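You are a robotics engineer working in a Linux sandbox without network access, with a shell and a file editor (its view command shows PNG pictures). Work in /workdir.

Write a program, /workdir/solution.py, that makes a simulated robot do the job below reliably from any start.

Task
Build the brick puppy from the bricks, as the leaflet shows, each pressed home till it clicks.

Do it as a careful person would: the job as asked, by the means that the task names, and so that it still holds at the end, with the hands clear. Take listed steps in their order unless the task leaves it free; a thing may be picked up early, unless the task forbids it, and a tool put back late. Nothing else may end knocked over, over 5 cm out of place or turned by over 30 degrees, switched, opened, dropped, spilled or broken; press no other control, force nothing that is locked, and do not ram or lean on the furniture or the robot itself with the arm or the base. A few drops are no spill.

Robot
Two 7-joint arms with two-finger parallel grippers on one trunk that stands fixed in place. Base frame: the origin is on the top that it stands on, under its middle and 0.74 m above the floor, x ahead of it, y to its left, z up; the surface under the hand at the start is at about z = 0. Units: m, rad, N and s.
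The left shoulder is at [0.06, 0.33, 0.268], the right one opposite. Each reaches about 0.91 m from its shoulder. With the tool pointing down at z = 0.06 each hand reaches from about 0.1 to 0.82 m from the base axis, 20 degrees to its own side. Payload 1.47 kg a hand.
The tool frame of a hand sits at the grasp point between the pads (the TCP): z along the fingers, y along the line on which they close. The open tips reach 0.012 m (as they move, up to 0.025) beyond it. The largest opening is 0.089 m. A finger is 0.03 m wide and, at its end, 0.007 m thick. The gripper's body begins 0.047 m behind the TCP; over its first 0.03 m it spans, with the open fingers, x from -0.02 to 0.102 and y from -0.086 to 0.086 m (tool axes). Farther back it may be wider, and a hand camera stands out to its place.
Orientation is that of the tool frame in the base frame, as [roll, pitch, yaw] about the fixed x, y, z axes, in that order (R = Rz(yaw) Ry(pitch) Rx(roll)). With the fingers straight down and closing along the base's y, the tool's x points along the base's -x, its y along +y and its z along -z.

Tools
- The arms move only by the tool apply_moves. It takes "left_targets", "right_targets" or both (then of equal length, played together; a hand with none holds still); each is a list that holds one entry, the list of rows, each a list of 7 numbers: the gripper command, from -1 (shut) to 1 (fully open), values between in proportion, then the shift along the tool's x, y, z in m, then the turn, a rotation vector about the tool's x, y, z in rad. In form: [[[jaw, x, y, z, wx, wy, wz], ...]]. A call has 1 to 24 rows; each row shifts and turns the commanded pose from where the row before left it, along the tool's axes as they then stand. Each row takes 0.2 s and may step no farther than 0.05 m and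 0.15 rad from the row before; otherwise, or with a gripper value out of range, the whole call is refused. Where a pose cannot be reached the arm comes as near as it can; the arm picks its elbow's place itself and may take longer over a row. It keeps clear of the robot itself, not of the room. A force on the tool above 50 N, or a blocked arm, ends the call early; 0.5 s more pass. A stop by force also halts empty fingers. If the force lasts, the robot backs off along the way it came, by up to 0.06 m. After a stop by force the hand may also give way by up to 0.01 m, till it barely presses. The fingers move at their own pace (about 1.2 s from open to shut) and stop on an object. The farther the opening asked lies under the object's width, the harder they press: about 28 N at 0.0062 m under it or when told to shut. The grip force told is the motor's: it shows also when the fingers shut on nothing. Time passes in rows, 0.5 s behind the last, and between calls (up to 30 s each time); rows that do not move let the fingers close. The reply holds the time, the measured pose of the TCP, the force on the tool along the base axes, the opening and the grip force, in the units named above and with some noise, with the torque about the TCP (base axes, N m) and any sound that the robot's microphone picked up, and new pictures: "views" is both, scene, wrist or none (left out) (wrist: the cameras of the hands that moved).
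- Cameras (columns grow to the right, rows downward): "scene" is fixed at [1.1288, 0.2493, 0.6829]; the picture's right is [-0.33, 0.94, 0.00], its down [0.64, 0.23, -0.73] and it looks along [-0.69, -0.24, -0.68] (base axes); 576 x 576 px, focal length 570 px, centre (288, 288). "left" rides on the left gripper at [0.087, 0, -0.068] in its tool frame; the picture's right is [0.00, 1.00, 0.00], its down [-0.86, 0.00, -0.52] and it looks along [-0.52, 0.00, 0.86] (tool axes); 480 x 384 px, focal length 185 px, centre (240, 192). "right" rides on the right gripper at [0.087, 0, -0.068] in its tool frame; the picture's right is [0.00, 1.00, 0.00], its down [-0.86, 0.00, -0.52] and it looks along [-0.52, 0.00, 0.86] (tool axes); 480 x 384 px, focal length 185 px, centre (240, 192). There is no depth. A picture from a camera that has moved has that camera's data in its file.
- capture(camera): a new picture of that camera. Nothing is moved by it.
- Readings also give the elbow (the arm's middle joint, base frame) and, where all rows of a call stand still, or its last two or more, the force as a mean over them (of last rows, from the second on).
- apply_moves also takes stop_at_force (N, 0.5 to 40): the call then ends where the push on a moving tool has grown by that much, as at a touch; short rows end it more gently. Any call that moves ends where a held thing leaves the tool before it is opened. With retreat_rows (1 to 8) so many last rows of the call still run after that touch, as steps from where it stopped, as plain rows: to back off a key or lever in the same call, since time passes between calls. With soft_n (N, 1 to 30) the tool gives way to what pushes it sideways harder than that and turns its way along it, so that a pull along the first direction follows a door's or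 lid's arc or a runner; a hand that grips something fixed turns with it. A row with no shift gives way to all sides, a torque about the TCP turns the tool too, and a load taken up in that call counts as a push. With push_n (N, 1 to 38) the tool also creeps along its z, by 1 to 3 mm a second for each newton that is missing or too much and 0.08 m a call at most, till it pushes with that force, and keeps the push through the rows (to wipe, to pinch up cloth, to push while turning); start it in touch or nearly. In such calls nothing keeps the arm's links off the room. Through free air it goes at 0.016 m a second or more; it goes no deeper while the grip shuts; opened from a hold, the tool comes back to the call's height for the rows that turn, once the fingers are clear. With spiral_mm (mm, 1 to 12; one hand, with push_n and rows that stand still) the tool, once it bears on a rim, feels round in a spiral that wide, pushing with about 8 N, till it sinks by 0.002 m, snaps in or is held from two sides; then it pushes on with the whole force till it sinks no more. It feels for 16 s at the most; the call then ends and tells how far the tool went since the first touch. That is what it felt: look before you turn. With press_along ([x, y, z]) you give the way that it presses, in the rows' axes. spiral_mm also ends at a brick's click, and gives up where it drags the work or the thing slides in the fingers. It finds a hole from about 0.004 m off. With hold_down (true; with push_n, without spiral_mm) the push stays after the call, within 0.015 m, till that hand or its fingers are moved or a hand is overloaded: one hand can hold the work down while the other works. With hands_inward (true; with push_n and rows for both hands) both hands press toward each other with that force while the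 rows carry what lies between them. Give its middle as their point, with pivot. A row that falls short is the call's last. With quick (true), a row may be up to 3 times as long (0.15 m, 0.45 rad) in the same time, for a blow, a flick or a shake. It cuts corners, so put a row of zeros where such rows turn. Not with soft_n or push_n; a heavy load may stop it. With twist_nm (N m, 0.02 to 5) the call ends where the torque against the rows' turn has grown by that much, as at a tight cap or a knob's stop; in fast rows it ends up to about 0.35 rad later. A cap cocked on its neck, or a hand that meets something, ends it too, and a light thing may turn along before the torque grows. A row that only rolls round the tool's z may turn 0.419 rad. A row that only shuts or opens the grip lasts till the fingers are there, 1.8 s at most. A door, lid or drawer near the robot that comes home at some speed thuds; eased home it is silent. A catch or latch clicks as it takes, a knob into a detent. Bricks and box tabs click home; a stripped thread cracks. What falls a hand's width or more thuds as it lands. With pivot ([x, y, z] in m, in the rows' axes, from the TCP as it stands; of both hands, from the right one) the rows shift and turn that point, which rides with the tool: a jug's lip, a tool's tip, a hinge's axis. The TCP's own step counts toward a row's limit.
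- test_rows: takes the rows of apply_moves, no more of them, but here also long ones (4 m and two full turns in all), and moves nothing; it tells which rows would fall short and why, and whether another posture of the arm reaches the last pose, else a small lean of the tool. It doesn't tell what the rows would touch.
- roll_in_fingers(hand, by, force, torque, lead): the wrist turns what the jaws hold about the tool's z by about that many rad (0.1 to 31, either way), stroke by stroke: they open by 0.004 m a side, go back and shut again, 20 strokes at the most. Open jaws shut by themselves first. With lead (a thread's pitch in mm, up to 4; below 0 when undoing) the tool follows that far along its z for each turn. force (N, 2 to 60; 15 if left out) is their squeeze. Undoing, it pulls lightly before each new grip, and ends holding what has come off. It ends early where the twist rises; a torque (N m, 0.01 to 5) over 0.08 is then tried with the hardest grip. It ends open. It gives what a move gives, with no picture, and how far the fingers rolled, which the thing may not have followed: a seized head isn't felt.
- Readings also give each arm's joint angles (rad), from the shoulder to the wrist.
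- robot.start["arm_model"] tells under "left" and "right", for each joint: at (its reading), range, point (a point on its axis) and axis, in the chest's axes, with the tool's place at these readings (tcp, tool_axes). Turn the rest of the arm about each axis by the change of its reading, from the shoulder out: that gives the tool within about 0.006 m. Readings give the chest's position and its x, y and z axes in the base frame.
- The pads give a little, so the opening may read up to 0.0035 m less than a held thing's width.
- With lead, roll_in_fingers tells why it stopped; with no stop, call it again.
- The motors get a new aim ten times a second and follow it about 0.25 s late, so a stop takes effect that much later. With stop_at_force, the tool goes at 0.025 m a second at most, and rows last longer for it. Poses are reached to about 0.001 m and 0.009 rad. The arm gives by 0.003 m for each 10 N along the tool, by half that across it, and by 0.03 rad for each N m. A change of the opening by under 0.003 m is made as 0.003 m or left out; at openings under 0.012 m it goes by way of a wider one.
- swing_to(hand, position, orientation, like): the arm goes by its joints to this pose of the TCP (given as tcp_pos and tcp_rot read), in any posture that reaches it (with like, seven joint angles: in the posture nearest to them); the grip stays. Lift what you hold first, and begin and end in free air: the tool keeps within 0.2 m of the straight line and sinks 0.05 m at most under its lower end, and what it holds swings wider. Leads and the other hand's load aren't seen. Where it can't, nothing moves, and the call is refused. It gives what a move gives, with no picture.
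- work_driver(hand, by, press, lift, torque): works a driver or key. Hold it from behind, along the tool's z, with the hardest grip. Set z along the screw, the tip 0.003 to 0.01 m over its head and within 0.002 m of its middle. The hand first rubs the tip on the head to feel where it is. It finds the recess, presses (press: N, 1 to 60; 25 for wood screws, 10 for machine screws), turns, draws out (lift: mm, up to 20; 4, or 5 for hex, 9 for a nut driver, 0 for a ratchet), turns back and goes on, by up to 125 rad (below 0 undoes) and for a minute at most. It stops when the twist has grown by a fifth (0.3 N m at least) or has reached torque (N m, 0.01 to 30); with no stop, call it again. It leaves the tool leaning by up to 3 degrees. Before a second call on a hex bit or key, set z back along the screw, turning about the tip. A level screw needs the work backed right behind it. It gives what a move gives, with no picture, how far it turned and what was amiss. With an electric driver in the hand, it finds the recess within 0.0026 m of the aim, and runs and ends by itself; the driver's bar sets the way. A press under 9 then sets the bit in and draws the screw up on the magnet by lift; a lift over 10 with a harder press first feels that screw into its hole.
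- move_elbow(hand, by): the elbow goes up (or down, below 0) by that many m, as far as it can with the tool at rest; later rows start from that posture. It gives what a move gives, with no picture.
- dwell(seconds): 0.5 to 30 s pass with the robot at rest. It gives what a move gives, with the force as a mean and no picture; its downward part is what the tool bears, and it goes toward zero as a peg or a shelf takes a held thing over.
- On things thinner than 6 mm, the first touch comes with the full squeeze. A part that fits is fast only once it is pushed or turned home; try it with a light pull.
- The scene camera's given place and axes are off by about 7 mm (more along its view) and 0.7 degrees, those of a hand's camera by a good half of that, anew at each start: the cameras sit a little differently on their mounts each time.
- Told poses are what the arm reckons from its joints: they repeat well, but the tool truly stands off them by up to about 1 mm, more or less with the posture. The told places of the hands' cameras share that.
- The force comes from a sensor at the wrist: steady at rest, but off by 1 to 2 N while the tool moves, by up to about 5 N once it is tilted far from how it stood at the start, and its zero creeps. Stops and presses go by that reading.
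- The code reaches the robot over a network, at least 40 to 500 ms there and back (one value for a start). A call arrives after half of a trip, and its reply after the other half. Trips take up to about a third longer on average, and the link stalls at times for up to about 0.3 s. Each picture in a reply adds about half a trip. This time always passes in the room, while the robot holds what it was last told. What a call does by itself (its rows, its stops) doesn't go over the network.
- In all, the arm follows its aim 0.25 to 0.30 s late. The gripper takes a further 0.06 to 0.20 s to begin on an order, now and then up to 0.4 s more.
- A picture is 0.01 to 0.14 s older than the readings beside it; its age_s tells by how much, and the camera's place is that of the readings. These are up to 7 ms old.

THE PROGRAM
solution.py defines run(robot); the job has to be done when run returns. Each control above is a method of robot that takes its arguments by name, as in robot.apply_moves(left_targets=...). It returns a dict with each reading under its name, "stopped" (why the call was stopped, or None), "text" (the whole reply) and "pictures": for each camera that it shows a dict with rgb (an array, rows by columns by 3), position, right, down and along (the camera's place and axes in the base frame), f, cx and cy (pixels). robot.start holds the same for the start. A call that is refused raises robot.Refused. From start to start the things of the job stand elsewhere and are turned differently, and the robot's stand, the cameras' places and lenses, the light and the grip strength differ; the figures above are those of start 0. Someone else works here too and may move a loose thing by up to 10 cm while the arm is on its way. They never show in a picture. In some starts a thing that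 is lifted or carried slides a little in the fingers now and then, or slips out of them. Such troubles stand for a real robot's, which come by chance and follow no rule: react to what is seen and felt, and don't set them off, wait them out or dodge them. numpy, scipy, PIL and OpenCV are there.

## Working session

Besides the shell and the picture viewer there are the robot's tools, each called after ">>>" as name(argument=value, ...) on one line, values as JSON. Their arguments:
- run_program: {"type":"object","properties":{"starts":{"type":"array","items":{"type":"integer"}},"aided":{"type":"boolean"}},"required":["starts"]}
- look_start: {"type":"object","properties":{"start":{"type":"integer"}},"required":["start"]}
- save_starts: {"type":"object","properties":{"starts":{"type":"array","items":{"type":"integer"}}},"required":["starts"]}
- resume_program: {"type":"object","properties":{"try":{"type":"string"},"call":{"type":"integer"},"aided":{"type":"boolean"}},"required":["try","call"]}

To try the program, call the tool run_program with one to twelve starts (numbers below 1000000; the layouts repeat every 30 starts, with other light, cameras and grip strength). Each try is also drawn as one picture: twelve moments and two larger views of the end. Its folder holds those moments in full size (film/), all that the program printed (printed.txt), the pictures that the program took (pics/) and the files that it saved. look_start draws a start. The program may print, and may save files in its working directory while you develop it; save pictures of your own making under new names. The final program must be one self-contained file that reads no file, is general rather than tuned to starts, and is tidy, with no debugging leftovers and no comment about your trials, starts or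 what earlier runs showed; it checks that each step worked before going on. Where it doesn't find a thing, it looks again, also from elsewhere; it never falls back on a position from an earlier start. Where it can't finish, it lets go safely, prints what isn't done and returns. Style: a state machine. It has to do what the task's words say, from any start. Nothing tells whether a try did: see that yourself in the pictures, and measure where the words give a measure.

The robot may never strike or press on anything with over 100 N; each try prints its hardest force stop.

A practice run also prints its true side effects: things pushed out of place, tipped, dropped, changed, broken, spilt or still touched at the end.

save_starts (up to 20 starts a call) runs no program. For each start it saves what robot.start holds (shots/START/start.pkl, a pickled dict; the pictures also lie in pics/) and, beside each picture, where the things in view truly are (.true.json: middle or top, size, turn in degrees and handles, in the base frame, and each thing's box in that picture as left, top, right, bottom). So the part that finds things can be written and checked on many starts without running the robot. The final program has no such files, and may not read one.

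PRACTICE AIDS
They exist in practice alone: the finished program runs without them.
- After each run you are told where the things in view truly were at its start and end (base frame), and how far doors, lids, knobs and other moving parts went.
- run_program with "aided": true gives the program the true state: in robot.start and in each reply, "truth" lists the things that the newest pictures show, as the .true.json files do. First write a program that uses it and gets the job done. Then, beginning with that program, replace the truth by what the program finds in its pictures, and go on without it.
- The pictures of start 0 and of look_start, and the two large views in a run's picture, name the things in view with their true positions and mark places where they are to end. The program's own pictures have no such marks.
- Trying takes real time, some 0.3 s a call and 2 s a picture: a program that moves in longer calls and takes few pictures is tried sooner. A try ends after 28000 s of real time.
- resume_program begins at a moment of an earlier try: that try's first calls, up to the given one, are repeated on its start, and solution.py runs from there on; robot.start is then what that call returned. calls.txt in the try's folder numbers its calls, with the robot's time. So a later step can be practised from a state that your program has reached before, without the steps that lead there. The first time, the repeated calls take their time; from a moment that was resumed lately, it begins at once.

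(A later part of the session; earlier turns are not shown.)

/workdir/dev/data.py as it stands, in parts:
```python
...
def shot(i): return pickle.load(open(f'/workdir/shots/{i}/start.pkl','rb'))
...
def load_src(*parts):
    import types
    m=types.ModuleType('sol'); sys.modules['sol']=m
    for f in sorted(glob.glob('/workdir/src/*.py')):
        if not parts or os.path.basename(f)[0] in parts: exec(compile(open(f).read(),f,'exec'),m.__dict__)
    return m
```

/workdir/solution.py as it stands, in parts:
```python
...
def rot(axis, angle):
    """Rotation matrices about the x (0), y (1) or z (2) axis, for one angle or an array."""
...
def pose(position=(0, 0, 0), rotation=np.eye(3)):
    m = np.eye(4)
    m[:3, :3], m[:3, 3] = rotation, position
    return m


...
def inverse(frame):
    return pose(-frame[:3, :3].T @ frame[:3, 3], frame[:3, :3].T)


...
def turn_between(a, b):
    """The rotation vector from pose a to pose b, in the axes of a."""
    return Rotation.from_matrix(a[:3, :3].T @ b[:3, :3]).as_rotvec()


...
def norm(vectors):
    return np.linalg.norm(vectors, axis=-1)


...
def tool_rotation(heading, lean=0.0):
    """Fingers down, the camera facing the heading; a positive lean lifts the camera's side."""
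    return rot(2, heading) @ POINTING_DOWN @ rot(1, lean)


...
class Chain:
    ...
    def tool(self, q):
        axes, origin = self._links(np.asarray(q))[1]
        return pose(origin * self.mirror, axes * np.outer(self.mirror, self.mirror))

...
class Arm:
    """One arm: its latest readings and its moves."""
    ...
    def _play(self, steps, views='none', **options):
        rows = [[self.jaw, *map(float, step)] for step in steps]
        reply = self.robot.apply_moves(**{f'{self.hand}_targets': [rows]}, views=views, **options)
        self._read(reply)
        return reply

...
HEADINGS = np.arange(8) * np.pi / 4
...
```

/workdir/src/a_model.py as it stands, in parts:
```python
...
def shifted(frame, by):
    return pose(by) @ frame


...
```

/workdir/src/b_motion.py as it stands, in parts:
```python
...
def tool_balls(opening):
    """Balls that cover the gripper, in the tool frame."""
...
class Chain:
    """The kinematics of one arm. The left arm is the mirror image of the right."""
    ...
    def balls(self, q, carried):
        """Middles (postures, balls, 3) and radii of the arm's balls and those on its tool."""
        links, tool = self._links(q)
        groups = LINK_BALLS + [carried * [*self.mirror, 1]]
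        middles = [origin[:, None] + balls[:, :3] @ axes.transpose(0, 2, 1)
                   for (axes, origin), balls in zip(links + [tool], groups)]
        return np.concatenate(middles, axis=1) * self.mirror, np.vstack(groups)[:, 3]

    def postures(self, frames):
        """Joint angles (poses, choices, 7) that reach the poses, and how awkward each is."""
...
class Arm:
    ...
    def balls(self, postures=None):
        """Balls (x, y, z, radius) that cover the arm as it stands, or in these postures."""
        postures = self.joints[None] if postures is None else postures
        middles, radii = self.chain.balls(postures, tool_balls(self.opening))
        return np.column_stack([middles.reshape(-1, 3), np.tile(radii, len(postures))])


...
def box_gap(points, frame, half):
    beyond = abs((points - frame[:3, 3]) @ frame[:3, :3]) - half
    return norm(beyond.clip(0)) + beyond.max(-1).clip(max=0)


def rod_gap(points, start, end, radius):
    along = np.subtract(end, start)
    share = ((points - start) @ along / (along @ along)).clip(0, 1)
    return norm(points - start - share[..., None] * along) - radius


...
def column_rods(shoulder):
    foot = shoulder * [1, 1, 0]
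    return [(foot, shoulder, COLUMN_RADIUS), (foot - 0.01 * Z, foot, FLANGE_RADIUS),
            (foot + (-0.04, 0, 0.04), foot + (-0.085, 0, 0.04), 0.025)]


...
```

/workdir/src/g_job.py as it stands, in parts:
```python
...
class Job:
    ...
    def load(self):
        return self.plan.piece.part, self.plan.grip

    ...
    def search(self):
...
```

```bash
cd /workdir; cat > dev/exp_press.py <<'E'


def run(robot):
    arm = Arm(robot, 'right'); arm.jaw = -1
    radial = arm.tool[:3, 3] - arm.chain.shoulder; radial[2] = 0; radial /= norm(radial); tang = np.cross(Z, radial)
    B = np.array([radial, tang, Z]); p0 = arm.tool.copy(); cmd = np.zeros(3)
    def go(r, t, z, n=1):
        nonlocal cmd
        d = np.array([r, t, z]) / 1000; cmd = cmd + d
        rep = arm._play([np.r_[arm.tool[:3, :3].T @ (B.T @ d) / n, 0, 0, 0]] * n)
        print('cmd', (cmd * 1000).round(1), 'pos', (B @ (arm.tool[:3, 3] - p0[:3, 3]) * 1000).round(1), 'rot', (B @ p0[:3, :3] @ turn_between(p0, arm.tool) * 1000).round(0),
              'F', (B @ arm.force).round(1), [l[:60] for l in rep['text'].split('\n') if 'heard' in l or 'stopped' in l] or '')
    for k in range(9): go(0, 0, -1.2)
    for k in range(5): go(0, 0, 1.5)
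    print('slanted')
    for k in range(5): go(-1, 0, -1.1)
    go(1, 0, 0); go(1, 0, 0); go(-1, 0, 0); go(-1, 0, 0); go(-1, 0, 0); go(1, 0, 0); go(0, 1, 0); go(0, 1, 0); go(0, -2, 0)
    for k in range(5): go(1, 0, 1.1)
E
cat src/a*.py src/b*.py dev/exp_press.py dev/wrap.py > solution.py; sed -n 40,48p runs/011_start32/calls.txt | cut -c1-150
```

```text
40 65.0 s swing_to
41 65.8 s apply_moves
42 67.0 s apply_moves
43 68.6 s apply_moves
44 69.4 s apply_moves
45 71.9 s apply_moves
46 74.1 s apply_moves
47 75.7 s apply_moves
48 77.1 s apply_moves
```

>>> resume_program(try="011_start32", call=45)

```text
start 32: the program ran to its end; ended at 99 s after 33 calls; force stops 0; side effects: brick puppy is still touched; picture: runs/012_start32/film.png
truly, at the start (base frame, m): green base plate middle [0.382, 0.183, 0.005], turned 45.0 degrees; white two-by-two brick middle [0.478, 0.077, 0.012], turned 71.0 degrees; white two-by-two brick middle [0.235, -0.09, 0.012], turned -53.0 degrees; orange two-by-two brick middle [0.151, -0.041, 0.012], turned 24.0 degrees; brown two-by-three brick middle [0.243, 0.231, 0.012], turned -47.0 degrees; brown two-by-three brick middle [0.149, 0.255, 0.012], turned 18.0 degrees; white two-by-two brick middle [0.288, 0.485, 0.012], turned 140.0 degrees; brown two-by-two brick middle [0.335, 0.349, 0.012], turned 138.0 degrees; brown two-by-two brick middle [0.519, 0.13, 0.012], turned 43.0 degrees; white two-by-two sloped brick middle [0.274, 0.025, 0.012], turned -2.0 degrees; red two-by-two building plate middle [0.391, 0.534, 0.005], turned 75.0 degrees; brown two-by-four brick middle [0.551, 0.257, 0.012], turned 10.0 degrees; black two-by-four brick middle [0.523, 0.397, 0.012], turned -118.0 degrees; beige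 two-by-two sloped brick middle [0.355, 0.437, 0.012], turned 48.0 degrees; brown two-by-two building tile middle [0.501, 0.304, 0.003], turned -122.0 degrees; leaflet middle [0.539, -0.062, 0.133], turned -134.0 degrees
truly, at the end (base frame, m): green base plate middle [0.382, 0.183, 0.005], turned 45.0 degrees; white two-by-two brick middle [0.348, 0.149, 0.018], turned -45.0 degrees; orange two-by-two brick middle [0.151, -0.041, 0.012], turned 24.0 degrees; brown two-by-three brick middle [0.243, 0.231, 0.012], turned -47.0 degrees; brown two-by-three brick middle [0.149, 0.255, 0.012], turned 18.0 degrees; white two-by-two brick middle [0.288, 0.485, 0.012], turned 140.0 degrees; brown two-by-two brick middle [0.335, 0.349, 0.012], turned 138.0 degrees; brown two-by-two brick middle [0.519, 0.13, 0.012], turned 43.0 degrees; white two-by-two sloped brick middle [0.274, 0.025, 0.012], turned -2.0 degrees; red two-by-two building plate middle [0.391, 0.534, 0.005], turned 75.0 degrees; brown two-by-four brick middle [0.551, 0.257, 0.012], turned 10.0 degrees; black two-by-four brick middle [0.523, 0.397, 0.012], turned -118.0 degrees; beige two-by-two sloped brick middle [0.355, 0.437, 0.012], turned 48.0 degrees; brown two-by-two building tile middle [0.501, 0.304, 0.003], turned -122.0 degrees; leaflet middle [0.539, -0.062, 0.133], turned -134.0 degrees
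 0.   0.  -3.6] pos [-0.5 -0.2 -0.3] rot [0. 0. 0.] F [-2.1  0.2  6.3] 
cmd [ 0.   0.  -4.8] pos [-0.1 -0.2 -0.4] rot [0. 0. 0.] F [-2.5  0.3  7.9] 
cmd [ 0.  0. -6.] pos [ 0.5 -0.2 -0.5] rot [-0. -2.  0.] F [-2.5  0.6  9.4] 
cmd [ 0.   0.  -7.2] pos [ 0.8 -0.5 -0.6] rot [ 1. -2.  0.] F [-3.2  0.7 10.9] 
cmd [ 0.   0.  -8.4] pos [ 0.9 -0.3 -2.7] rot [ 1. -2.  0.] F [-2.6  0.6 10.3] 
cmd [ 0.   0.  -9.6] pos [ 1.  -0.3 -3.2] rot [-0. -2.  0.] F [-3.8  0.7 12. ] ['heard: click']
cmd [  0.    0.  -10.8] pos [ 1.1 -0.4 -3.2] rot [ 1. -2.  0.] F [-4.1  0.6 12.9] 
cmd [ 0.   0.  -9.3] pos [ 1.3 -0.4 -3.2] rot [ 1. -2.  0.] F [-3.5  0.7 11.1] 
cmd [ 0.   0.  -7.8] pos [ 1.3 -0.4 -3.2] rot [ 1. -2.  0.] F [0.5 1.  8. ] 
cmd [ 0.   0.  -6.3] pos [ 1.3 -0.4 -3.2] rot [ 1. -2.  0.] F [0.2 0.6 5.4] 
cmd [ 0.   0.  -4.8] pos [-0.2 -0.8 -3.1] rot [-0. -2.  0.] F [0.7 0.3 2.4] 
cmd [ 0.   0.  -3.3] pos [-0.4 -0.9 -3.1] rot [-0. -2.  0.] F [ 0.6 -0.   0.9] 
slanted
cmd [-1.   0.  -4.4] pos [-1.1 -0.4 -3.2] rot [-0.  3. -2.] F [ 0.5 -0.7  2.5] 
cmd [-2.   0.  -5.5] pos [-1.3 -0.3 -3.2] rot [-1.  2. -2.] F [ 1.  -0.2  3.7] 
cmd [-3.   0.  -6.6] pos [-1.7 -0.3 -3.2] rot [-1.  2. -0.] F [1.6 0.3 4.9] 
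cmd [-4.   0.  -7.7] pos [-2.7 -0.2 -3.2] rot [-1.  2. -0.] F [ 1.6 -0.5  6.3] 
cmd [-5.   0.  -8.8] pos [-3.1 -0.1 -3.3] rot [-1. -2. -0.] F [ 1.9 -0.7  7.3] 
cmd [-4.   0.  -8.8] pos [-3.1 -0.1 -3.3] rot [-1. -2. -0.] F [-0.2  0.3  8.3] 
cmd [-3.   0.  -8.8] pos [-3.1 -0.1 -3.3] rot [-1.  0. -0.] F [-2.9 -0.4  9.6] 
cmd [-4.   0.  -8.8] pos [-3.1 -0.1 -3.3] rot [-1.  0. -0.] F [-2.7 -0.2  9.5] 
cmd [-5.   0.  -8.8] pos [-3.1 -0.1 -3.3] rot [-1.  0. -0.] F [-0.5  0.2  8.4] 
cmd [-6.   0.  -8.8] pos [-3.4 -0.  -3.3] rot [-1. -2. -0.] F [ 2.4 -0.7  7.3] 
cmd [-5.   0.  -8.8] pos [-3.4 -0.  -3.3] rot [-1.  0. -0.] F [-0.5  0.1  8.6] 
cmd [-5.   1.  -8.8] pos [-3.4 -0.  -3.3] rot [-1. -2. -0.] F [ 0.3 -1.1  8.4] 
cmd [-5.   2.  -8.8] pos [-3.4 -0.  -3.3] rot [-1. -2. -0.] F [ 1.  -2.   7.7] 
cmd [-5.   0.  -8.8] pos [-3.4 -0.  -3.3] rot [-1.  0. -0.] F [-0.2  0.2  8.3] 
cmd [-4.   0.  -7.7] pos [-3.4 -0.  -3.3] rot [-1.  0. -0.] F [-2.   0.1  7.8] 
cmd [-3.   0.  -6.6] pos [-2.9  0.  -3.3] rot [-1.  2. -0.] F [-0.4 -0.3  5.6] 
cmd [-2.   0.  -5.5] pos [-2.3 -0.1 -3.2] rot [-1.  3. -0.] F [-0.2  0.5  3.8] 
cmd [-1.   0.  -4.4] pos [-1.4 -0.  -3.2] rot [-1.  3.  1.] F [-1.1  0.1  3.8] 
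cmd [ 0.   0.  -3.3] pos [-0.5  0.1 -3.4] rot [-0.  3. -0.] F [-0.7 -0.3  1. ] 
real 54 s, cpu 1 s
```

```bash
cd /workdir; cat > /tmp/p2.py <<'E'
import sys; sys.path.insert(0,'/workdir/dev')
from data import *
S=load_src()
log=[l for l in pickle.load(open(glob.glob('/workdir/runs/'+sys.argv[1]+'*')[0]+'/log.pkl','rb')) if l[0]!='note']
ch={h:S.Chain(h,log[0][2]['arm_model'][h]['range']) for h in ('left','right')}
for i,(n,kw,r) in enumerate(log):
    if isinstance(r,dict) and 'left_tcp_pos' in r: last=r
    if n=='swing_to' and (isinstance(r,str) or i>130):
        h=kw['hand']; o='left' if h=='right' else 'right'
        q=np.array(kw['like']); m,rad=ch[h].balls(q[None],S.tool_balls(last[h+'_grip_width'])); m2,rad2=ch[o].balls(np.array([last[o+'_joint angles']]),S.tool_balls(0.0888))
        G=S.cdist(m[0],m2[0])-rad[:,None]-rad2; a,b=np.unravel_index(G.argmin(),G.shape)
        col=np.min([S.rod_gap(m[0],*rod) for rod in S.column_rods(ch[o].shoulder)],0)-rad
        print(i,'REF' if isinstance(r,str) else 'ok ',np.array(kw['position']),np.array(kw['orientation']).round(2),q.round(2),'gap arm %.3f (%d,%d) col %.3f (%d)'%(G.min(),a,b,col.min(),col.argmin()),np.array(last[o+'_joint angles']).round(2))
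E
python /tmp/p2.py 011_start32
```

```text
137 REF [0.149  0.255  0.1012] [3.14 0.   0.31] [1.42 0.54 0.   1.68 0.   0.93 1.11] gap arm 0.041 (14,2) col 0.011 (45) [-0.91 -0.38  0.3   2.02  0.12  1.49 -2.22]
140 REF [0.149  0.255  0.1012] [-3.14  0.   -2.83] [ 1.42  0.54  0.    1.68  0.    0.93 -2.04] gap arm 0.041 (14,2) col 0.011 (34) [-0.91 -0.38  0.3   2.02  0.12  1.49 -2.22]
143 REF [0.149  0.255  0.1012] [3.14 0.   0.31] [1.42 0.54 0.   1.68 0.   0.93 1.11] gap arm 0.041 (14,2) col 0.011 (45) [-0.91 -0.38  0.3   2.02  0.11  1.49 -2.22]
146 ok  [0.3417 0.1923 0.2392] [ 3.09 -0.01  2.06] [ 1.13  0.37 -0.05  1.53 -0.    1.18 -0.98] gap arm 0.138 (12,5) col 0.177 (22) [-0.91 -0.38  0.3   2.02  0.11  1.49 -2.22]
147 REF [0.149  0.255  0.1012] [-3.14  0.   -2.83] [ 1.42  0.54  0.    1.68  0.    0.93 -2.04] gap arm 0.041 (14,2) col 0.011 (34) [-0.91 -0.38  0.3   2.02  0.11  1.49 -2.22]
150 REF [0.149  0.255  0.1012] [-3.14  0.   -2.83] [ 1.42  0.54  0.    1.68  0.    0.93 -2.04] gap arm 0.041 (14,2) col 0.011 (34) [-0.91 -0.38  0.3   2.02  0.11  1.49 -2.22]
153 ok  [0.3076 0.4994 0.448 ] [ 3.14  0.   -0.97] [-0.6  -0.5  -0.    1.87  0.    1.77 -1.57] gap arm 0.137 (22,22) col 0.535 (5) [ 1.1   0.44 -0.03  1.03 -0.02  1.62 -0.98]
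154 REF [0.149  0.255  0.1012] [3.14 0.   0.31] [1.42 0.54 0.   1.68 0.   0.93 1.11] gap arm 0.058 (14,2) col 0.011 (45) [-0.62 -0.51  0.01  1.88  0.    1.77 -1.58]
157 ok  [0.3646 0.2384 0.2367] [3.12 0.07 3.06] [ 1.15  0.59 -0.08  1.22 -0.01  1.29 -1.97] gap arm 0.125 (14,22) col 0.158 (22) [-0.62 -0.51  0.01  1.88  0.    1.77 -1.58]
158 REF [0.149  0.255  0.1012] [-3.14  0.   -2.83] [ 1.42  0.54  0.    1.68  0.    0.93 -2.04] gap arm 0.058 (14,2) col 0.011 (34) [-0.62 -0.51  0.01  1.88  0.    1.77 -1.58]
161 REF [0.149  0.255  0.1012] [3.14 0.   0.31] [1.42 0.54 0.   1.68 0.   0.93 1.11] gap arm 0.058 (14,2) col 0.011 (45) [-0.62 -0.51  0.01  1.88  0.    1.77 -1.58]
164 ok  [0.2675 0.2926 0.2327] [ 3.13  0.04 -3.02] [ 1.26  0.67 -0.01  1.09 -0.02  1.35 -2.  ] gap arm 0.102 (10,5) col 0.061 (22) [-0.62 -0.51  0.01  1.88  0.    1.77 -1.58]
165 REF [0.149  0.255  0.1012] [-3.14  0.   -2.83] [ 1.42  0.54  0.    1.68  0.    0.93 -2.04] gap arm 0.058 (14,2) col 0.011 (34) [-0.62 -0.51  0.01  1.88  0.    1.77 -1.58]
168 ok  [0.3216 0.251  0.1734] [ 3.1  -0.05  0.95] [ 1.22  0.59 -0.08  1.39 -0.01  1.12  0.21] gap arm 0.142 (14,22) col 0.154 (45) [-0.62 -0.51  0.01  1.88  0.    1.77 -1.58]
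169 REF [0.149  0.255  0.1012] [3.14 0.   0.31] [1.42 0.54 0.   1.68 0.   0.93 1.11] gap arm 0.058 (14,2) col 0.011 (45) [-0.62 -0.51  0.01  1.88  0.    1.77 -1.58]
172 REF [0.149  0.255  0.1012] [3.14 0.   0.31] [1.42 0.54 0.   1.68 0.   0.93 1.11] gap arm 0.058 (14,2) col 0.011 (45) [-0.62 -0.51  0.01  1.88  0.    1.77 -1.58]
175 ok  [0.2457 0.249  0.1361] [-3.14 -0.   -2.83] [ 1.26  0.55  0.    1.56  0.    1.04 -2.2 ] gap arm 0.121 (12,2) col 0.076 (22) [-0.62 -0.51  0.01  1.88  0.    1.77 -1.58]
176 REF [0.149  0.255  0.1012] [-3.14  0.   -2.83] [ 1.42  0.54  0.    1.68  0.    0.93 -2.04] gap arm 0.058 (14,2) col 0.011 (34) [-0.62 -0.51  0.01  1.88  0.    1.77 -1.58]
179 REF [0.149  0.255  0.1012] [-3.14  0.   -2.83] [ 1.42  0.54  0.    1.68  0.    0.93 -2.04] gap arm 0.058 (14,2) col 0.011 (34) [-0.62 -0.51  0.01  1.88  0.    1.77 -1.58]
182 ok  [0.3097 0.2411 0.1465] [3.05 0.02 2.54] [ 1.18  0.53 -0.01  1.58 -0.04  0.96 -1.34] gap arm 0.146 (22,0) col 0.102 (22) [-0.62 -0.51  0.01  1.88  0.    1.77 -1.58]
183 REF [0.149  0.255  0.1012] [3.14 0.   0.31] [1.42 0.54 0.   1.68 0.   0.93 1.11] gap arm 0.058 (14,2) col 0.011 (45) [-0.62 -0.51  0.01  1.88  0.    1.77 -1.58]
186 REF [0.149  0.255  0.1012] [-3.14  0.   -2.83] [ 1.42  0.54  0.    1.68  0.    0.93 -2.04] gap arm 0.058 (14,2) col 0.011 (34) [-0.62 -0.51  0.01  1.88  0.    1.77 -1.58]
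```

```bash
cd /workdir; cat > dev/exp_probe.py <<'E'


def run(robot):
    arm = Arm(robot, 'right'); arm.jaw = 0.04
    def test(goals):
        rows, cur = [], arm.tool
        for g in goals:
            rows.append([arm.jaw, *map(float, np.r_[(inverse(cur) @ g)[:3, 3], turn_between(cur, g)])]); cur = g
        return robot._robot.test_rows(right_targets=[rows])
    col = np.array([0.06, 0.33, 0])
    for d in (0.16, 0.13, 0.116, 0.09):
        u = rot(2, -0.7) @ X
        r = test([pose(col + u * 0.25 + 0.1 * Z, tool_rotation(0.31 + np.pi)), pose(col + u * d + 0.1 * Z, tool_rotation(0.31 + np.pi)), pose(col + u * d + 0.031 * Z, tool_rotation(0.31 + np.pi))])
        print(d, {k: v for k, v in r.items() if k not in ('pictures', 'text')}, r['text'])
E
cat src/a*.py src/b*.py dev/exp_probe.py dev/wrap.py > solution.py
```

```text
(no output)
```

>>> resume_program(try="011_start32", call=136)

```text
start 32: the program ran to its end; ended at 190 s after 4 calls; force stops 0; side effects: none; picture: runs/013_start32/film.png
truly, at the start (base frame, m): green base plate middle [0.382, 0.183, 0.005], turned 45.0 degrees; white two-by-two brick middle [0.478, 0.077, 0.012], turned 71.0 degrees; white two-by-two brick middle [0.235, -0.09, 0.012], turned -53.0 degrees; orange two-by-two brick middle [0.151, -0.041, 0.012], turned 24.0 degrees; brown two-by-three brick middle [0.243, 0.231, 0.012], turned -47.0 degrees; brown two-by-three brick middle [0.149, 0.255, 0.012], turned 18.0 degrees; white two-by-two brick middle [0.288, 0.485, 0.012], turned 140.0 degrees; brown two-by-two brick middle [0.335, 0.349, 0.012], turned 138.0 degrees; brown two-by-two brick middle [0.519, 0.13, 0.012], turned 43.0 degrees; white two-by-two sloped brick middle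 [0.274, 0.025, 0.012], turned -2.0 degrees; red two-by-two building plate middle [0.391, 0.534, 0.005], turned 75.0 degrees; brown two-by-four brick middle [0.551, 0.257, 0.012], turned 10.0 degrees; black two-by-four brick middle [0.523, 0.397, 0.012], turned -118.0 degrees; beige two-by-two sloped brick middle [0.355, 0.437, 0.012], turned 48.0 degrees; brown two-by-two building tile middle [0.501, 0.304, 0.003], turned -122.0 degrees; leaflet middle [0.539, -0.062, 0.133], turned -134.0 degrees
truly, at the end (base frame, m): green base plate middle [0.377, 0.175, 0.005], turned 45.0 degrees; white two-by-two brick middle [0.344, 0.141, 0.018], turned -45.0 degrees; white two-by-two brick middle [0.389, 0.187, 0.018], turned -45.0 degrees; orange two-by-two brick middle [0.423, 0.221, 0.018], turned -135.0 degrees; brown two-by-three brick middle [0.349, 0.147, 0.037], turned -135.0 degrees; brown two-by-three brick middle [0.149, 0.255, 0.012], turned 18.0 degrees; white two-by-two brick middle [0.288, 0.485, 0.012], turned 140.0 degrees; brown two-by-two brick middle [0.335, 0.349, 0.012], turned 138.0 degrees; brown two-by-two brick middle [0.519, 0.13, 0.012], turned 43.0 degrees; white two-by-two sloped brick middle [0.274, 0.025, 0.012], turned -2.0 degrees; red two-by-two building plate middle [0.391, 0.534, 0.005], turned 75.0 degrees; brown two-by-four brick middle [0.551, 0.257, 0.012], turned 10.0 degrees; black two-by-four brick middle [0.523, 0.397, 0.012], turned -118.0 degrees; beige two-by-two sloped brick middle [0.355, 0.437, 0.012], turned 48.0 degrees; brown two-by-two building tile middle [0.501, 0.304, 0.003], turned -122.0 degrees; leaflet middle [0.539, -0.062, 0.133], turned -134.0 degrees
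0.16 {'stopped': None, 'right hand would fall short': 'row 2, 3 (row 2: the arm would meet the other arm; short by 0.024 m and 0.0 rad; no clear posture reaches the last pose from here; it does with the tool turned by [0.244, 0.087, 0.0] rad about the base axes)'} right hand would fall short: row 2, 3 (row 2: the arm would meet the other arm; short by 0.024 m and 0.0 rad; no clear posture reaches the last pose from here; it does with the tool turned by [0.244, 0.087, 0.0] rad about the base axes)
0.13 {'stopped': None, 'right hand would fall short': 'row 2, 3 (row 2: the arm would meet the other arm; short by 0.054 m and 0.0 rad; no clear posture reaches the last pose from here; it does with the tool turned by [0.244, 0.087, 0.0] rad about the base axes)'} right hand would fall short: row 2, 3 (row 2: the arm would meet the other arm; short by 0.054 m and 0.0 rad; no clear posture reaches the last pose from here; it does with the tool turned by [0.244, 0.087, 0.0] rad about the base axes)
0.116 {'stopped': None, 'right hand would fall short': 'row 2, 3 (row 2: the arm would meet the other arm; short by 0.067 m and 0.0 rad; no clear posture reaches the last pose from here; it does with the tool turned by [-0.157, 0.506, 0.0] rad about the base axes)'} right hand would fall short: row 2, 3 (row 2: the arm would meet the other arm; short by 0.067 m and 0.0 rad; no clear posture reaches the last pose from here; it does with the tool turned by [-0.157, 0.506, 0.0] rad about the base axes)
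0.09 {'stopped': None, 'right hand would fall short': 'row 2, 3 (row 2: the arm would meet the other arm; short by 0.094 m and 0.0 rad; no clear posture reaches the last pose from here)'} right hand would fall short: row 2, 3 (row 2: the arm would meet the other arm; short by 0.094 m and 0.0 rad; no clear posture reaches the last pose from here)
real 3 s, cpu 1 s
```

```bash
cd /workdir; cat > dev/exp_probe.py <<'E'


def run(robot):
    arm = Arm(robot, 'right'); arm.jaw = 0.04
    def test(goals):
        rows, cur = [], arm.tool
        for g in goals:
            rows.append([arm.jaw, *map(float, np.r_[(inverse(cur) @ g)[:3, 3], turn_between(cur, g)])]); cur = g
        return robot._robot.test_rows(right_targets=[rows])['text']
    out = []
    for name, col, bearings in (('other', (0.06, 0.33, 0), (-0.3, -0.8, -1.3)), ('own', (0.06, -0.33, 0), (-0.3, 0.5, 1.2)), ('pole', (0, 0, 0), (0.6, 0, -0.8))):
        for b in bearings:
            u = rot(2, b) @ X
            for z, lean in ((0.031, 0), (0.1, 0), (0.031, 0.5), (0.031, -0.45)):
                for heading in HEADINGS:
                    R_ = tool_rotation(heading + b, lean)
                    a, e = pose(col + u * 0.3 + z * Z, R_), pose(col + u * 0.04 + z * Z, R_)
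                    out.append((name, b, z, lean, heading, a, e, test([pose((0.35, 0, 0.15), R_), a, e])))
    _pickle.dump((out, robot.start['left_joint angles'], robot.start['right_joint angles']), open('probe.pkl', 'wb'))
E
cat src/a*.py src/b*.py src/c*.py src/e*.py src/f*.py dev/exp_probe.py dev/wrap.py > solution.py
```

```text
(no output)
```

>>> resume_program(try="011_start32", call=136)

```text
start 32: the program ran to its end; ended at 213 s after 288 calls; force stops 0; side effects: none; picture: runs/014_start32/film.png
truly, at the start (base frame, m): green base plate middle [0.382, 0.183, 0.005], turned 45.0 degrees; white two-by-two brick middle [0.478, 0.077, 0.012], turned 71.0 degrees; white two-by-two brick middle [0.235, -0.09, 0.012], turned -53.0 degrees; orange two-by-two brick middle [0.151, -0.041, 0.012], turned 24.0 degrees; brown two-by-three brick middle [0.243, 0.231, 0.012], turned -47.0 degrees; brown two-by-three brick middle [0.149, 0.255, 0.012], turned 18.0 degrees; white two-by-two brick middle [0.288, 0.485, 0.012], turned 140.0 degrees; brown two-by-two brick middle [0.335, 0.349, 0.012], turned 138.0 degrees; brown two-by-two brick middle [0.519, 0.13, 0.012], turned 43.0 degrees; white two-by-two sloped brick middle [0.274, 0.025, 0.012], turned -2.0 degrees; red two-by-two building plate middle [0.391, 0.534, 0.005], turned 75.0 degrees; brown two-by-four brick middle [0.551, 0.257, 0.012], turned 10.0 degrees; black two-by-four brick middle [0.523, 0.397, 0.012], turned -118.0 degrees; beige two-by-two sloped brick middle [0.355, 0.437, 0.012], turned 48.0 degrees; brown two-by-two building tile middle [0.501, 0.304, 0.003], turned -122.0 degrees; leaflet middle [0.539, -0.062, 0.133], turned -134.0 degrees
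truly, at the end (base frame, m): green base plate middle [0.377, 0.175, 0.005], turned 45.0 degrees; white two-by-two brick middle [0.344, 0.141, 0.018], turned -45.0 degrees; white two-by-two brick middle [0.389, 0.187, 0.018], turned -45.0 degrees; orange two-by-two brick middle [0.423, 0.221, 0.018], turned -135.0 degrees; brown two-by-three brick middle [0.349, 0.147, 0.037], turned -135.0 degrees; brown two-by-three brick middle [0.149, 0.255, 0.012], turned 18.0 degrees; white two-by-two brick middle [0.288, 0.485, 0.012], turned 140.0 degrees; brown two-by-two brick middle [0.335, 0.349, 0.012], turned 138.0 degrees; brown two-by-two brick middle [0.519, 0.13, 0.012], turned 43.0 degrees; white two-by-two sloped brick middle [0.274, 0.025, 0.012], turned -2.0 degrees; red two-by-two building plate middle [0.391, 0.534, 0.005], turned 75.0 degrees; brown two-by-four brick middle [0.551, 0.257, 0.012], turned 10.0 degrees; black two-by-four brick middle [0.523, 0.397, 0.012], turned -118.0 degrees; beige two-by-two sloped brick middle [0.355, 0.437, 0.012], turned 48.0 degrees; brown two-by-two building tile middle [0.501, 0.304, 0.003], turned -122.0 degrees; leaflet middle [0.539, -0.062, 0.133], turned -134.0 degrees
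real 537 s, cpu 2 s
```

```bash
cd /workdir; cat > /tmp/p3.py <<'E'
import sys; sys.path.insert(0,'/workdir/dev')
from data import *
S=load_src()
out,ql,qr=pickle.load(open('runs/014_start32/probe.pkl','rb'))
st=shot(2); ch={h:S.Chain(h,st['arm_model'][h]['range']) for h in ('left','right')}
import collections
C=collections.Counter(); rows=collections.OrderedDict()
for name,b,z,lean,hd,a,e,t in out:
    m=re.search(r'row (\d)[:] ([^;]*); short by ([\d.]+) m and ([\d.]+)',t)
    key=(name,b,z,lean)
    if not m: cell='  ok '
    else:
        C[m[2]]+=1
        cell=('%3.0f'%(1000*(0.04+float(m[3])))+m[2].split()[-2][0]+m[2].split()[-1][0]) if m[1]=='3' else ' r'+m[1]+m[2].split()[-2][0]+m[2].split()[-1][0]
    rows.setdefault(key,[]).append(cell)
print(C)
for k,v in rows.items(): print('%-5s %4.1f %.3f %5.2f'%k,' '.join(v))
E
python /tmp/p3.py
```

```text
Counter({"the arm would meet the robot's body": 180, 'the arm would meet the other arm': 72, 'joint 2, 4 at its end (1 is at the shoulder)': 14, 'joint 4 at its end (1 is at the shoulder)': 12, 'the arm is stretched': 4, 'joint 7 at its end (1 is at the shoulder)': 2, 'joint 4, 7 at its end (1 is at the shoulder)': 2, 'joint 2, 4, 7 at its end (1 is at the shoulder)': 1, 'joint 1 at its end (1 is at the shoulder)': 1})
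other -0.3 0.031  0.00 179oa 173oa 188oa 170oa 181oa 178oa 177oa 175oa
other -0.3 0.100  0.00 173oa 170oa 185oa 181oa 179oa 178oa 179oa 175oa
other -0.3 0.031  0.50 125rb  r2is  r2is 267oa 289oa 239oa 152rb 114rb
other -0.3 0.031 -0.45 277oa 236oa 152rb 114rb  97oa  r2is  r2is 235oa
other -0.8 0.031  0.00 179oa 179oa 178oa 179oa 179oa 179oa 179oa 179oa
other -0.8 0.100  0.00 181oa 181oa 181oa 181oa 181oa 181oa 192oa 181oa
other -0.8 0.031  0.50 121rb 112rb 151rb 235oa 299oa 166oa 144rb 110rb
other -0.8 0.031 -0.45 288oa 188oa 146rb 109rb  94rb 112rb 154oa 234oa
other -1.3 0.031  0.00 171rb 159oa 159oa 181rb 161oa 161oa 159oa 159oa
other -1.3 0.100  0.00 181oa 181oa 181oa 185oa 181oa 181oa 181oa 181oa
other -1.3 0.031  0.50 117rb 108rb 144rb 239oa 270oa 179oa 136rb 105rb
other -1.3 0.031 -0.45 261oa 159rb  r2rb 244rb  89rb 105rb 146oa 236oa
own   -0.3 0.031  0.00 196rb 192ts 195rb 194rb 194rb 194rb 194rb 196rb
own   -0.3 0.100  0.00 178rb 137ts 146rb 137ts 137ts 137ts 146rb 137ts
own   -0.3 0.031  0.50 138rb 125rb 155rb 231rb 237rb 170rb 168ts 116rb
own   -0.3 0.031 -0.45 223rb  r2ts 152rb 114rb  97rb 116rb 155rb 230rb
own    0.5 0.031  0.00 196rb 196rb 196rb 196rb 196rb 196rb 196rb 196rb
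own    0.5 0.100  0.00 178rb 150ts 143rb 137ts 137ts 137ts 143rb 137ts
own    0.5 0.031  0.50 138rb 113rb 150rb 230ts 235rb 228ts 154rb 116rb
own    0.5 0.031 -0.45 220rb 255rb 155rb 116rb  97rb 113rb 152rb 228ts
own    1.2 0.031  0.00 205rb 196rb 196rb 207rb 205rb 205rb 205rb 205rb
own    1.2 0.100  0.00 177rb 150ts 138ts 138ts 138ts 138ts 138ts 138ts
own    1.2 0.031  0.50 147ts 106rb 137rb 231ts 226rb 254rb 147rb 106rb
own    1.2 0.031 -0.45 221rb 257rb 147rb 106rb  92ts 111ts 152rb 231ts
pole   0.6 0.031  0.00 128rb  85rb 106rb  85rb  71rb  85rb 106rb  85rb
pole   0.6 0.100  0.00 109rb  79rb  81rb  64rb  56rb  64rb  81rb  64rb
pole   0.6 0.031  0.50  68rb 255oa  r2oa  r2oa 142rb 104rb 100rb  87rb
pole   0.6 0.031 -0.45 169rb 105rb 101rb  87rb  67rb 225oa  r2oa  r2oa
pole   0.0 0.031  0.00 123rb  85rb 106rb  85rb  71rb  85rb 106rb  85rb
pole   0.0 0.100  0.00 105rb  64rb  78rb  64rb  52rb  64rb  78rb  64rb
pole   0.0 0.031  0.50  68rb  87rb 100rb 102rb 139rb 104rb 100rb  89rb
pole   0.0 0.031 -0.45 169rb 105rb 101rb  87rb  67rb  87rb 101rb 106rb
pole  -0.8 0.031  0.00  r2ts  r2ts  r2rb  r2rb  r2rb  r2rb  r2rb  r2ts
pole  -0.8 0.100  0.00 112rb  64rb  82rb  64rb  59rb  64rb  82rb  64rb
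pole  -0.8 0.031  0.50 211rb  89rb 100rb 104rb 144rb  r2ts  r2rb  r2rb
pole  -0.8 0.031 -0.45 169rb  r2rb  r2rb  r2rb 224rb  87rb 101rb 106rb
```

```bash
cd /workdir; cat >> /tmp/p3.py <<'E'
print()
ml,rl=ch['left'].balls(np.array([ql]),S.tool_balls(0.0888)); ml=ml[0]
rows=collections.OrderedDict()
for name,b,z,lean,hd,a,e,t in out:
    m=re.search(r'row (\d)[:] ([^;]*); short by ([\d.]+) m and ([\d.]+)',t)
    cell='     -     '
    if m and m[1]=='3' and 'meet' in m[2]:
        u=(a-e)[:3,3]; u/=np.linalg.norm(u); T=S.shifted(e,u*float(m[3]))
        q,c=ch['right'].postures([T])
        if np.isfinite(c.min()):
            q=q[0,c[0].argmin()]; M,R=ch['right'].balls(q[None],S.tool_balls(0.046)); M=M[0]
            opts=[]
            if 'other' in m[2]:
                G=S.cdist(M,ml)-R[:,None]-rl; i,j=np.unravel_index(G.argmin(),G.shape); opts.append((G.min(),i,'a%d'%j))
            else:
                for nm,rods in (('c',S.column_rods(ch['left'].shoulder)),('o',S.column_rods(ch['right'].shoulder)),('p',S.POLE_RODS)):
                    for k,rod in enumerate(rods):
                        G=S.rod_gap(M,*rod)-R
                        if nm=='o': G[:10]=9
                        opts.append((G.min(),G.argmin(),nm+str(k)))
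                G=S.box_gap(M,*S.POLE_BRACKET)-R; opts.append((G.min(),G.argmin(),'br'))
                G=S.cdist(M[10:],M[:4])-R[10:,None]-R[:4]; i,j=np.unravel_index(G.argmin(),G.shape); opts.append((G.min(),i+10,'s%d'%j))
            g,i,w=min(opts); cell='%4.0f %2d %-3s'%(g*1000,i,w)
    rows.setdefault((name,b,z,lean),[]).append(cell)
for k,v in rows.items(): print('%-5s %4.1f %.3f %5.2f'%k,'|'.join(v))
E
python /tmp/p3.py | tail -37
```

```text
other -0.3 0.031  0.00  111 12 a2 | 107 12 a2 | 136 14 a0 | 104 12 a2 | 112 12 a2 | 110 12 a2 | 109 12 a2 | 108 12 a2 
other -0.3 0.100  0.00   79 12 a2 |  76 12 a2 | 114 12 a2 |  85 12 a2 |  84 12 a2 |  83 12 a2 |  84 12 a2 |  81 12 a2 
other -0.3 0.031  0.50   13 22 c0 |     -     |     -     |  95 12 a0 | 116 14 a0 | 126 14 a0 |  35 45 c0 |  16 41 c1 
other -0.3 0.031 -0.45  115 14 a0 | 126 14 a0 |  35 34 c0 |  17 24 c1 | 114 10 a2 |     -     |     -     |  77 12 a0 
other -0.8 0.031  0.00  119 14 a2 | 119 14 a2 | 118 14 a2 | 118 12 a2 | 119 14 a2 | 119 14 a2 | 119 14 a2 | 119 14 a2 
other -0.8 0.100  0.00   91 22 a0 |  97 14 a2 |  97 14 a2 |  97 14 a2 |  97 14 a2 |  97 14 a2 | 107 14 a2 |  97 14 a2 
other -0.8 0.031  0.50    9 22 c0 |  14 30 c1 |  34 34 c0 |  92 10 a2 | 128 14 a0 |  52 14 a0 |  20 10 p1 |  13 41 c1 
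other -0.8 0.031 -0.45  128 14 a0 |  73 14 a1 |  29 34 c0 |  12 24 c1 |  15 35 c1 |  15 35 c1 | 101 10 a2 | 108 12 a2 
other -1.3 0.031  0.00    8 22 c0 |  81 14 a2 |  81 14 a2 |  32 22 br |  83 14 a2 |  83 14 a2 |  81 14 a2 |  81 14 a2 
other -1.3 0.100  0.00   73 14 a2 |  73 14 a2 |  73 14 a2 |  76 14 a2 |  73 14 a2 |  73 14 a2 |  73 14 a2 |  73 14 a2 
other -1.3 0.031  0.50    5 22 c0 |  11 30 c1 |  27 34 c0 | 121 12 a2 |  92 14 a1 |  43 14 a1 |   2 10 p1 | -18 10 p1 
other -1.3 0.031 -0.45   91 14 a2 |  12 14 c0 |     -     | -19 22 br |  10 35 c1 |   8 35 c1 | 109 12 a2 | 115 12 a2 
own   -0.3 0.031  0.00    5  5 p1 |     -     |   2  5 p1 |  -0  5 p1 |  -0  5 p1 |  -0  5 p1 |  -0  5 p1 | -34 10 s0 
own   -0.3 0.100  0.00  -21  6 p1 |     -     |     -     |     -     |     -     |     -     |     -     |     -     
own   -0.3 0.031  0.50   26 22 o0 |  27 30 o1 | -39 11 s0 |     -     |     -     |     -     |     -     |  18 41 o1 
own   -0.3 0.031 -0.45      -     |     -     |  12 11 o0 |  17 24 o1 |  -7 10 s0 |  -2 10 s0 | -37 10 s0 |     -     
own    0.5 0.031  0.00   16 11 o0 |  16 11 o0 |  16 11 o0 |  16 11 o0 |  16 11 o0 |  16 11 o0 |  16 11 o0 | -34 10 s0 
own    0.5 0.100  0.00  -11 10 s0 |     -     |     -     |     -     |     -     |     -     |     -     |     -     
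own    0.5 0.031  0.50   26 22 o0 |  15 30 o1 |     -     |     -     |     -     |     -     |  14 10 o0 |  18 41 o1 
own    0.5 0.031 -0.45      -     | -20 11 s0 | -28  5 p1 |  19 24 o1 |  -7 10 s0 |  -4 10 s0 | -40 10 s0 |     -     
own    1.2 0.031  0.00  -25 10 s0 |  16 11 o0 |  16 11 o0 |  26 11 o0 |  24 11 o0 |  24 11 o0 |  24 11 o0 | -25 10 s0 
own    1.2 0.100  0.00  -11 10 s0 |     -     |     -     |     -     |     -     |     -     |     -     |     -     
own    1.2 0.031  0.50      -     |   9 30 o1 |     -     |     -     |     -     |  19 12 o0 |     -     | -10 10 s0 
own    1.2 0.031 -0.45      -     | -20 11 s0 |   8 11 o0 |   9 24 o1 |     -     |     -     | -40 10 s0 |     -     
pole   0.6 0.031  0.00   -4 22 p1 |  -2 16 br | -13 34 br | -19 33 br | -14 16 br |  -2 17 br | -13 45 br | -19 44 br 
pole   0.6 0.100  0.00   -5 22 p1 |   6 31 br | -10 30 br | -13 24 br | -13 24 br |  -2 35 br | -10 35 br | -13 38 br 
pole   0.6 0.031  0.50   -4 22 p1 |  86 10 a2 |     -     |     -     | -15 21 br | -25 17 br | -25 45 br |  -4 44 br 
pole   0.6 0.031 -0.45  -21 22 br | -22 16 br | -24 34 br |  -5 33 br |   2 35 p0 | 111 12 a2 |     -     |     -     
pole   0.0 0.031  0.00   -7 22 p1 | -19 33 br | -19 34 br | -19 33 br | -15 17 br | -19 44 br | -19 45 br | -19 44 br 
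pole   0.0 0.100  0.00   -8 22 p1 | -13 27 br | -13 24 br | -13 24 br | -10 21 p1 | -13 35 br | -13 35 br | -13 38 br 
pole   0.0 0.031  0.50   -3 22 p1 |  -7 33 br | -16 16 br | -25 16 br | -16 21 br | -25 17 br | -16 17 br |  -6 44 br 
pole   0.0 0.031 -0.45  -27 22 br | -23 16 br | -18 34 br |  -9 33 br |  -0 33 br |  -9 44 br | -18 45 br | -23 17 br 
pole  -0.8 0.031  0.00      -     |     -     |     -     |     -     |     -     |     -     |     -     |     -     
pole  -0.8 0.100  0.00   -4 22 p1 | -13 24 br |  -1 25 br |   2 25 br | -13 35 br | -13 35 br |  -1 42 br |   2 42 br 
pole  -0.8 0.031  0.50   15 11 o0 |  -6 33 br | -25 34 br | -18 16 br | -14 14 p1 |     -     |     -     |     -     
pole  -0.8 0.031 -0.45  -13 22 br |     -     |     -     |     -     |  15 11 o0 |  -9 44 br | -24 45 br | -13 17 br 
```

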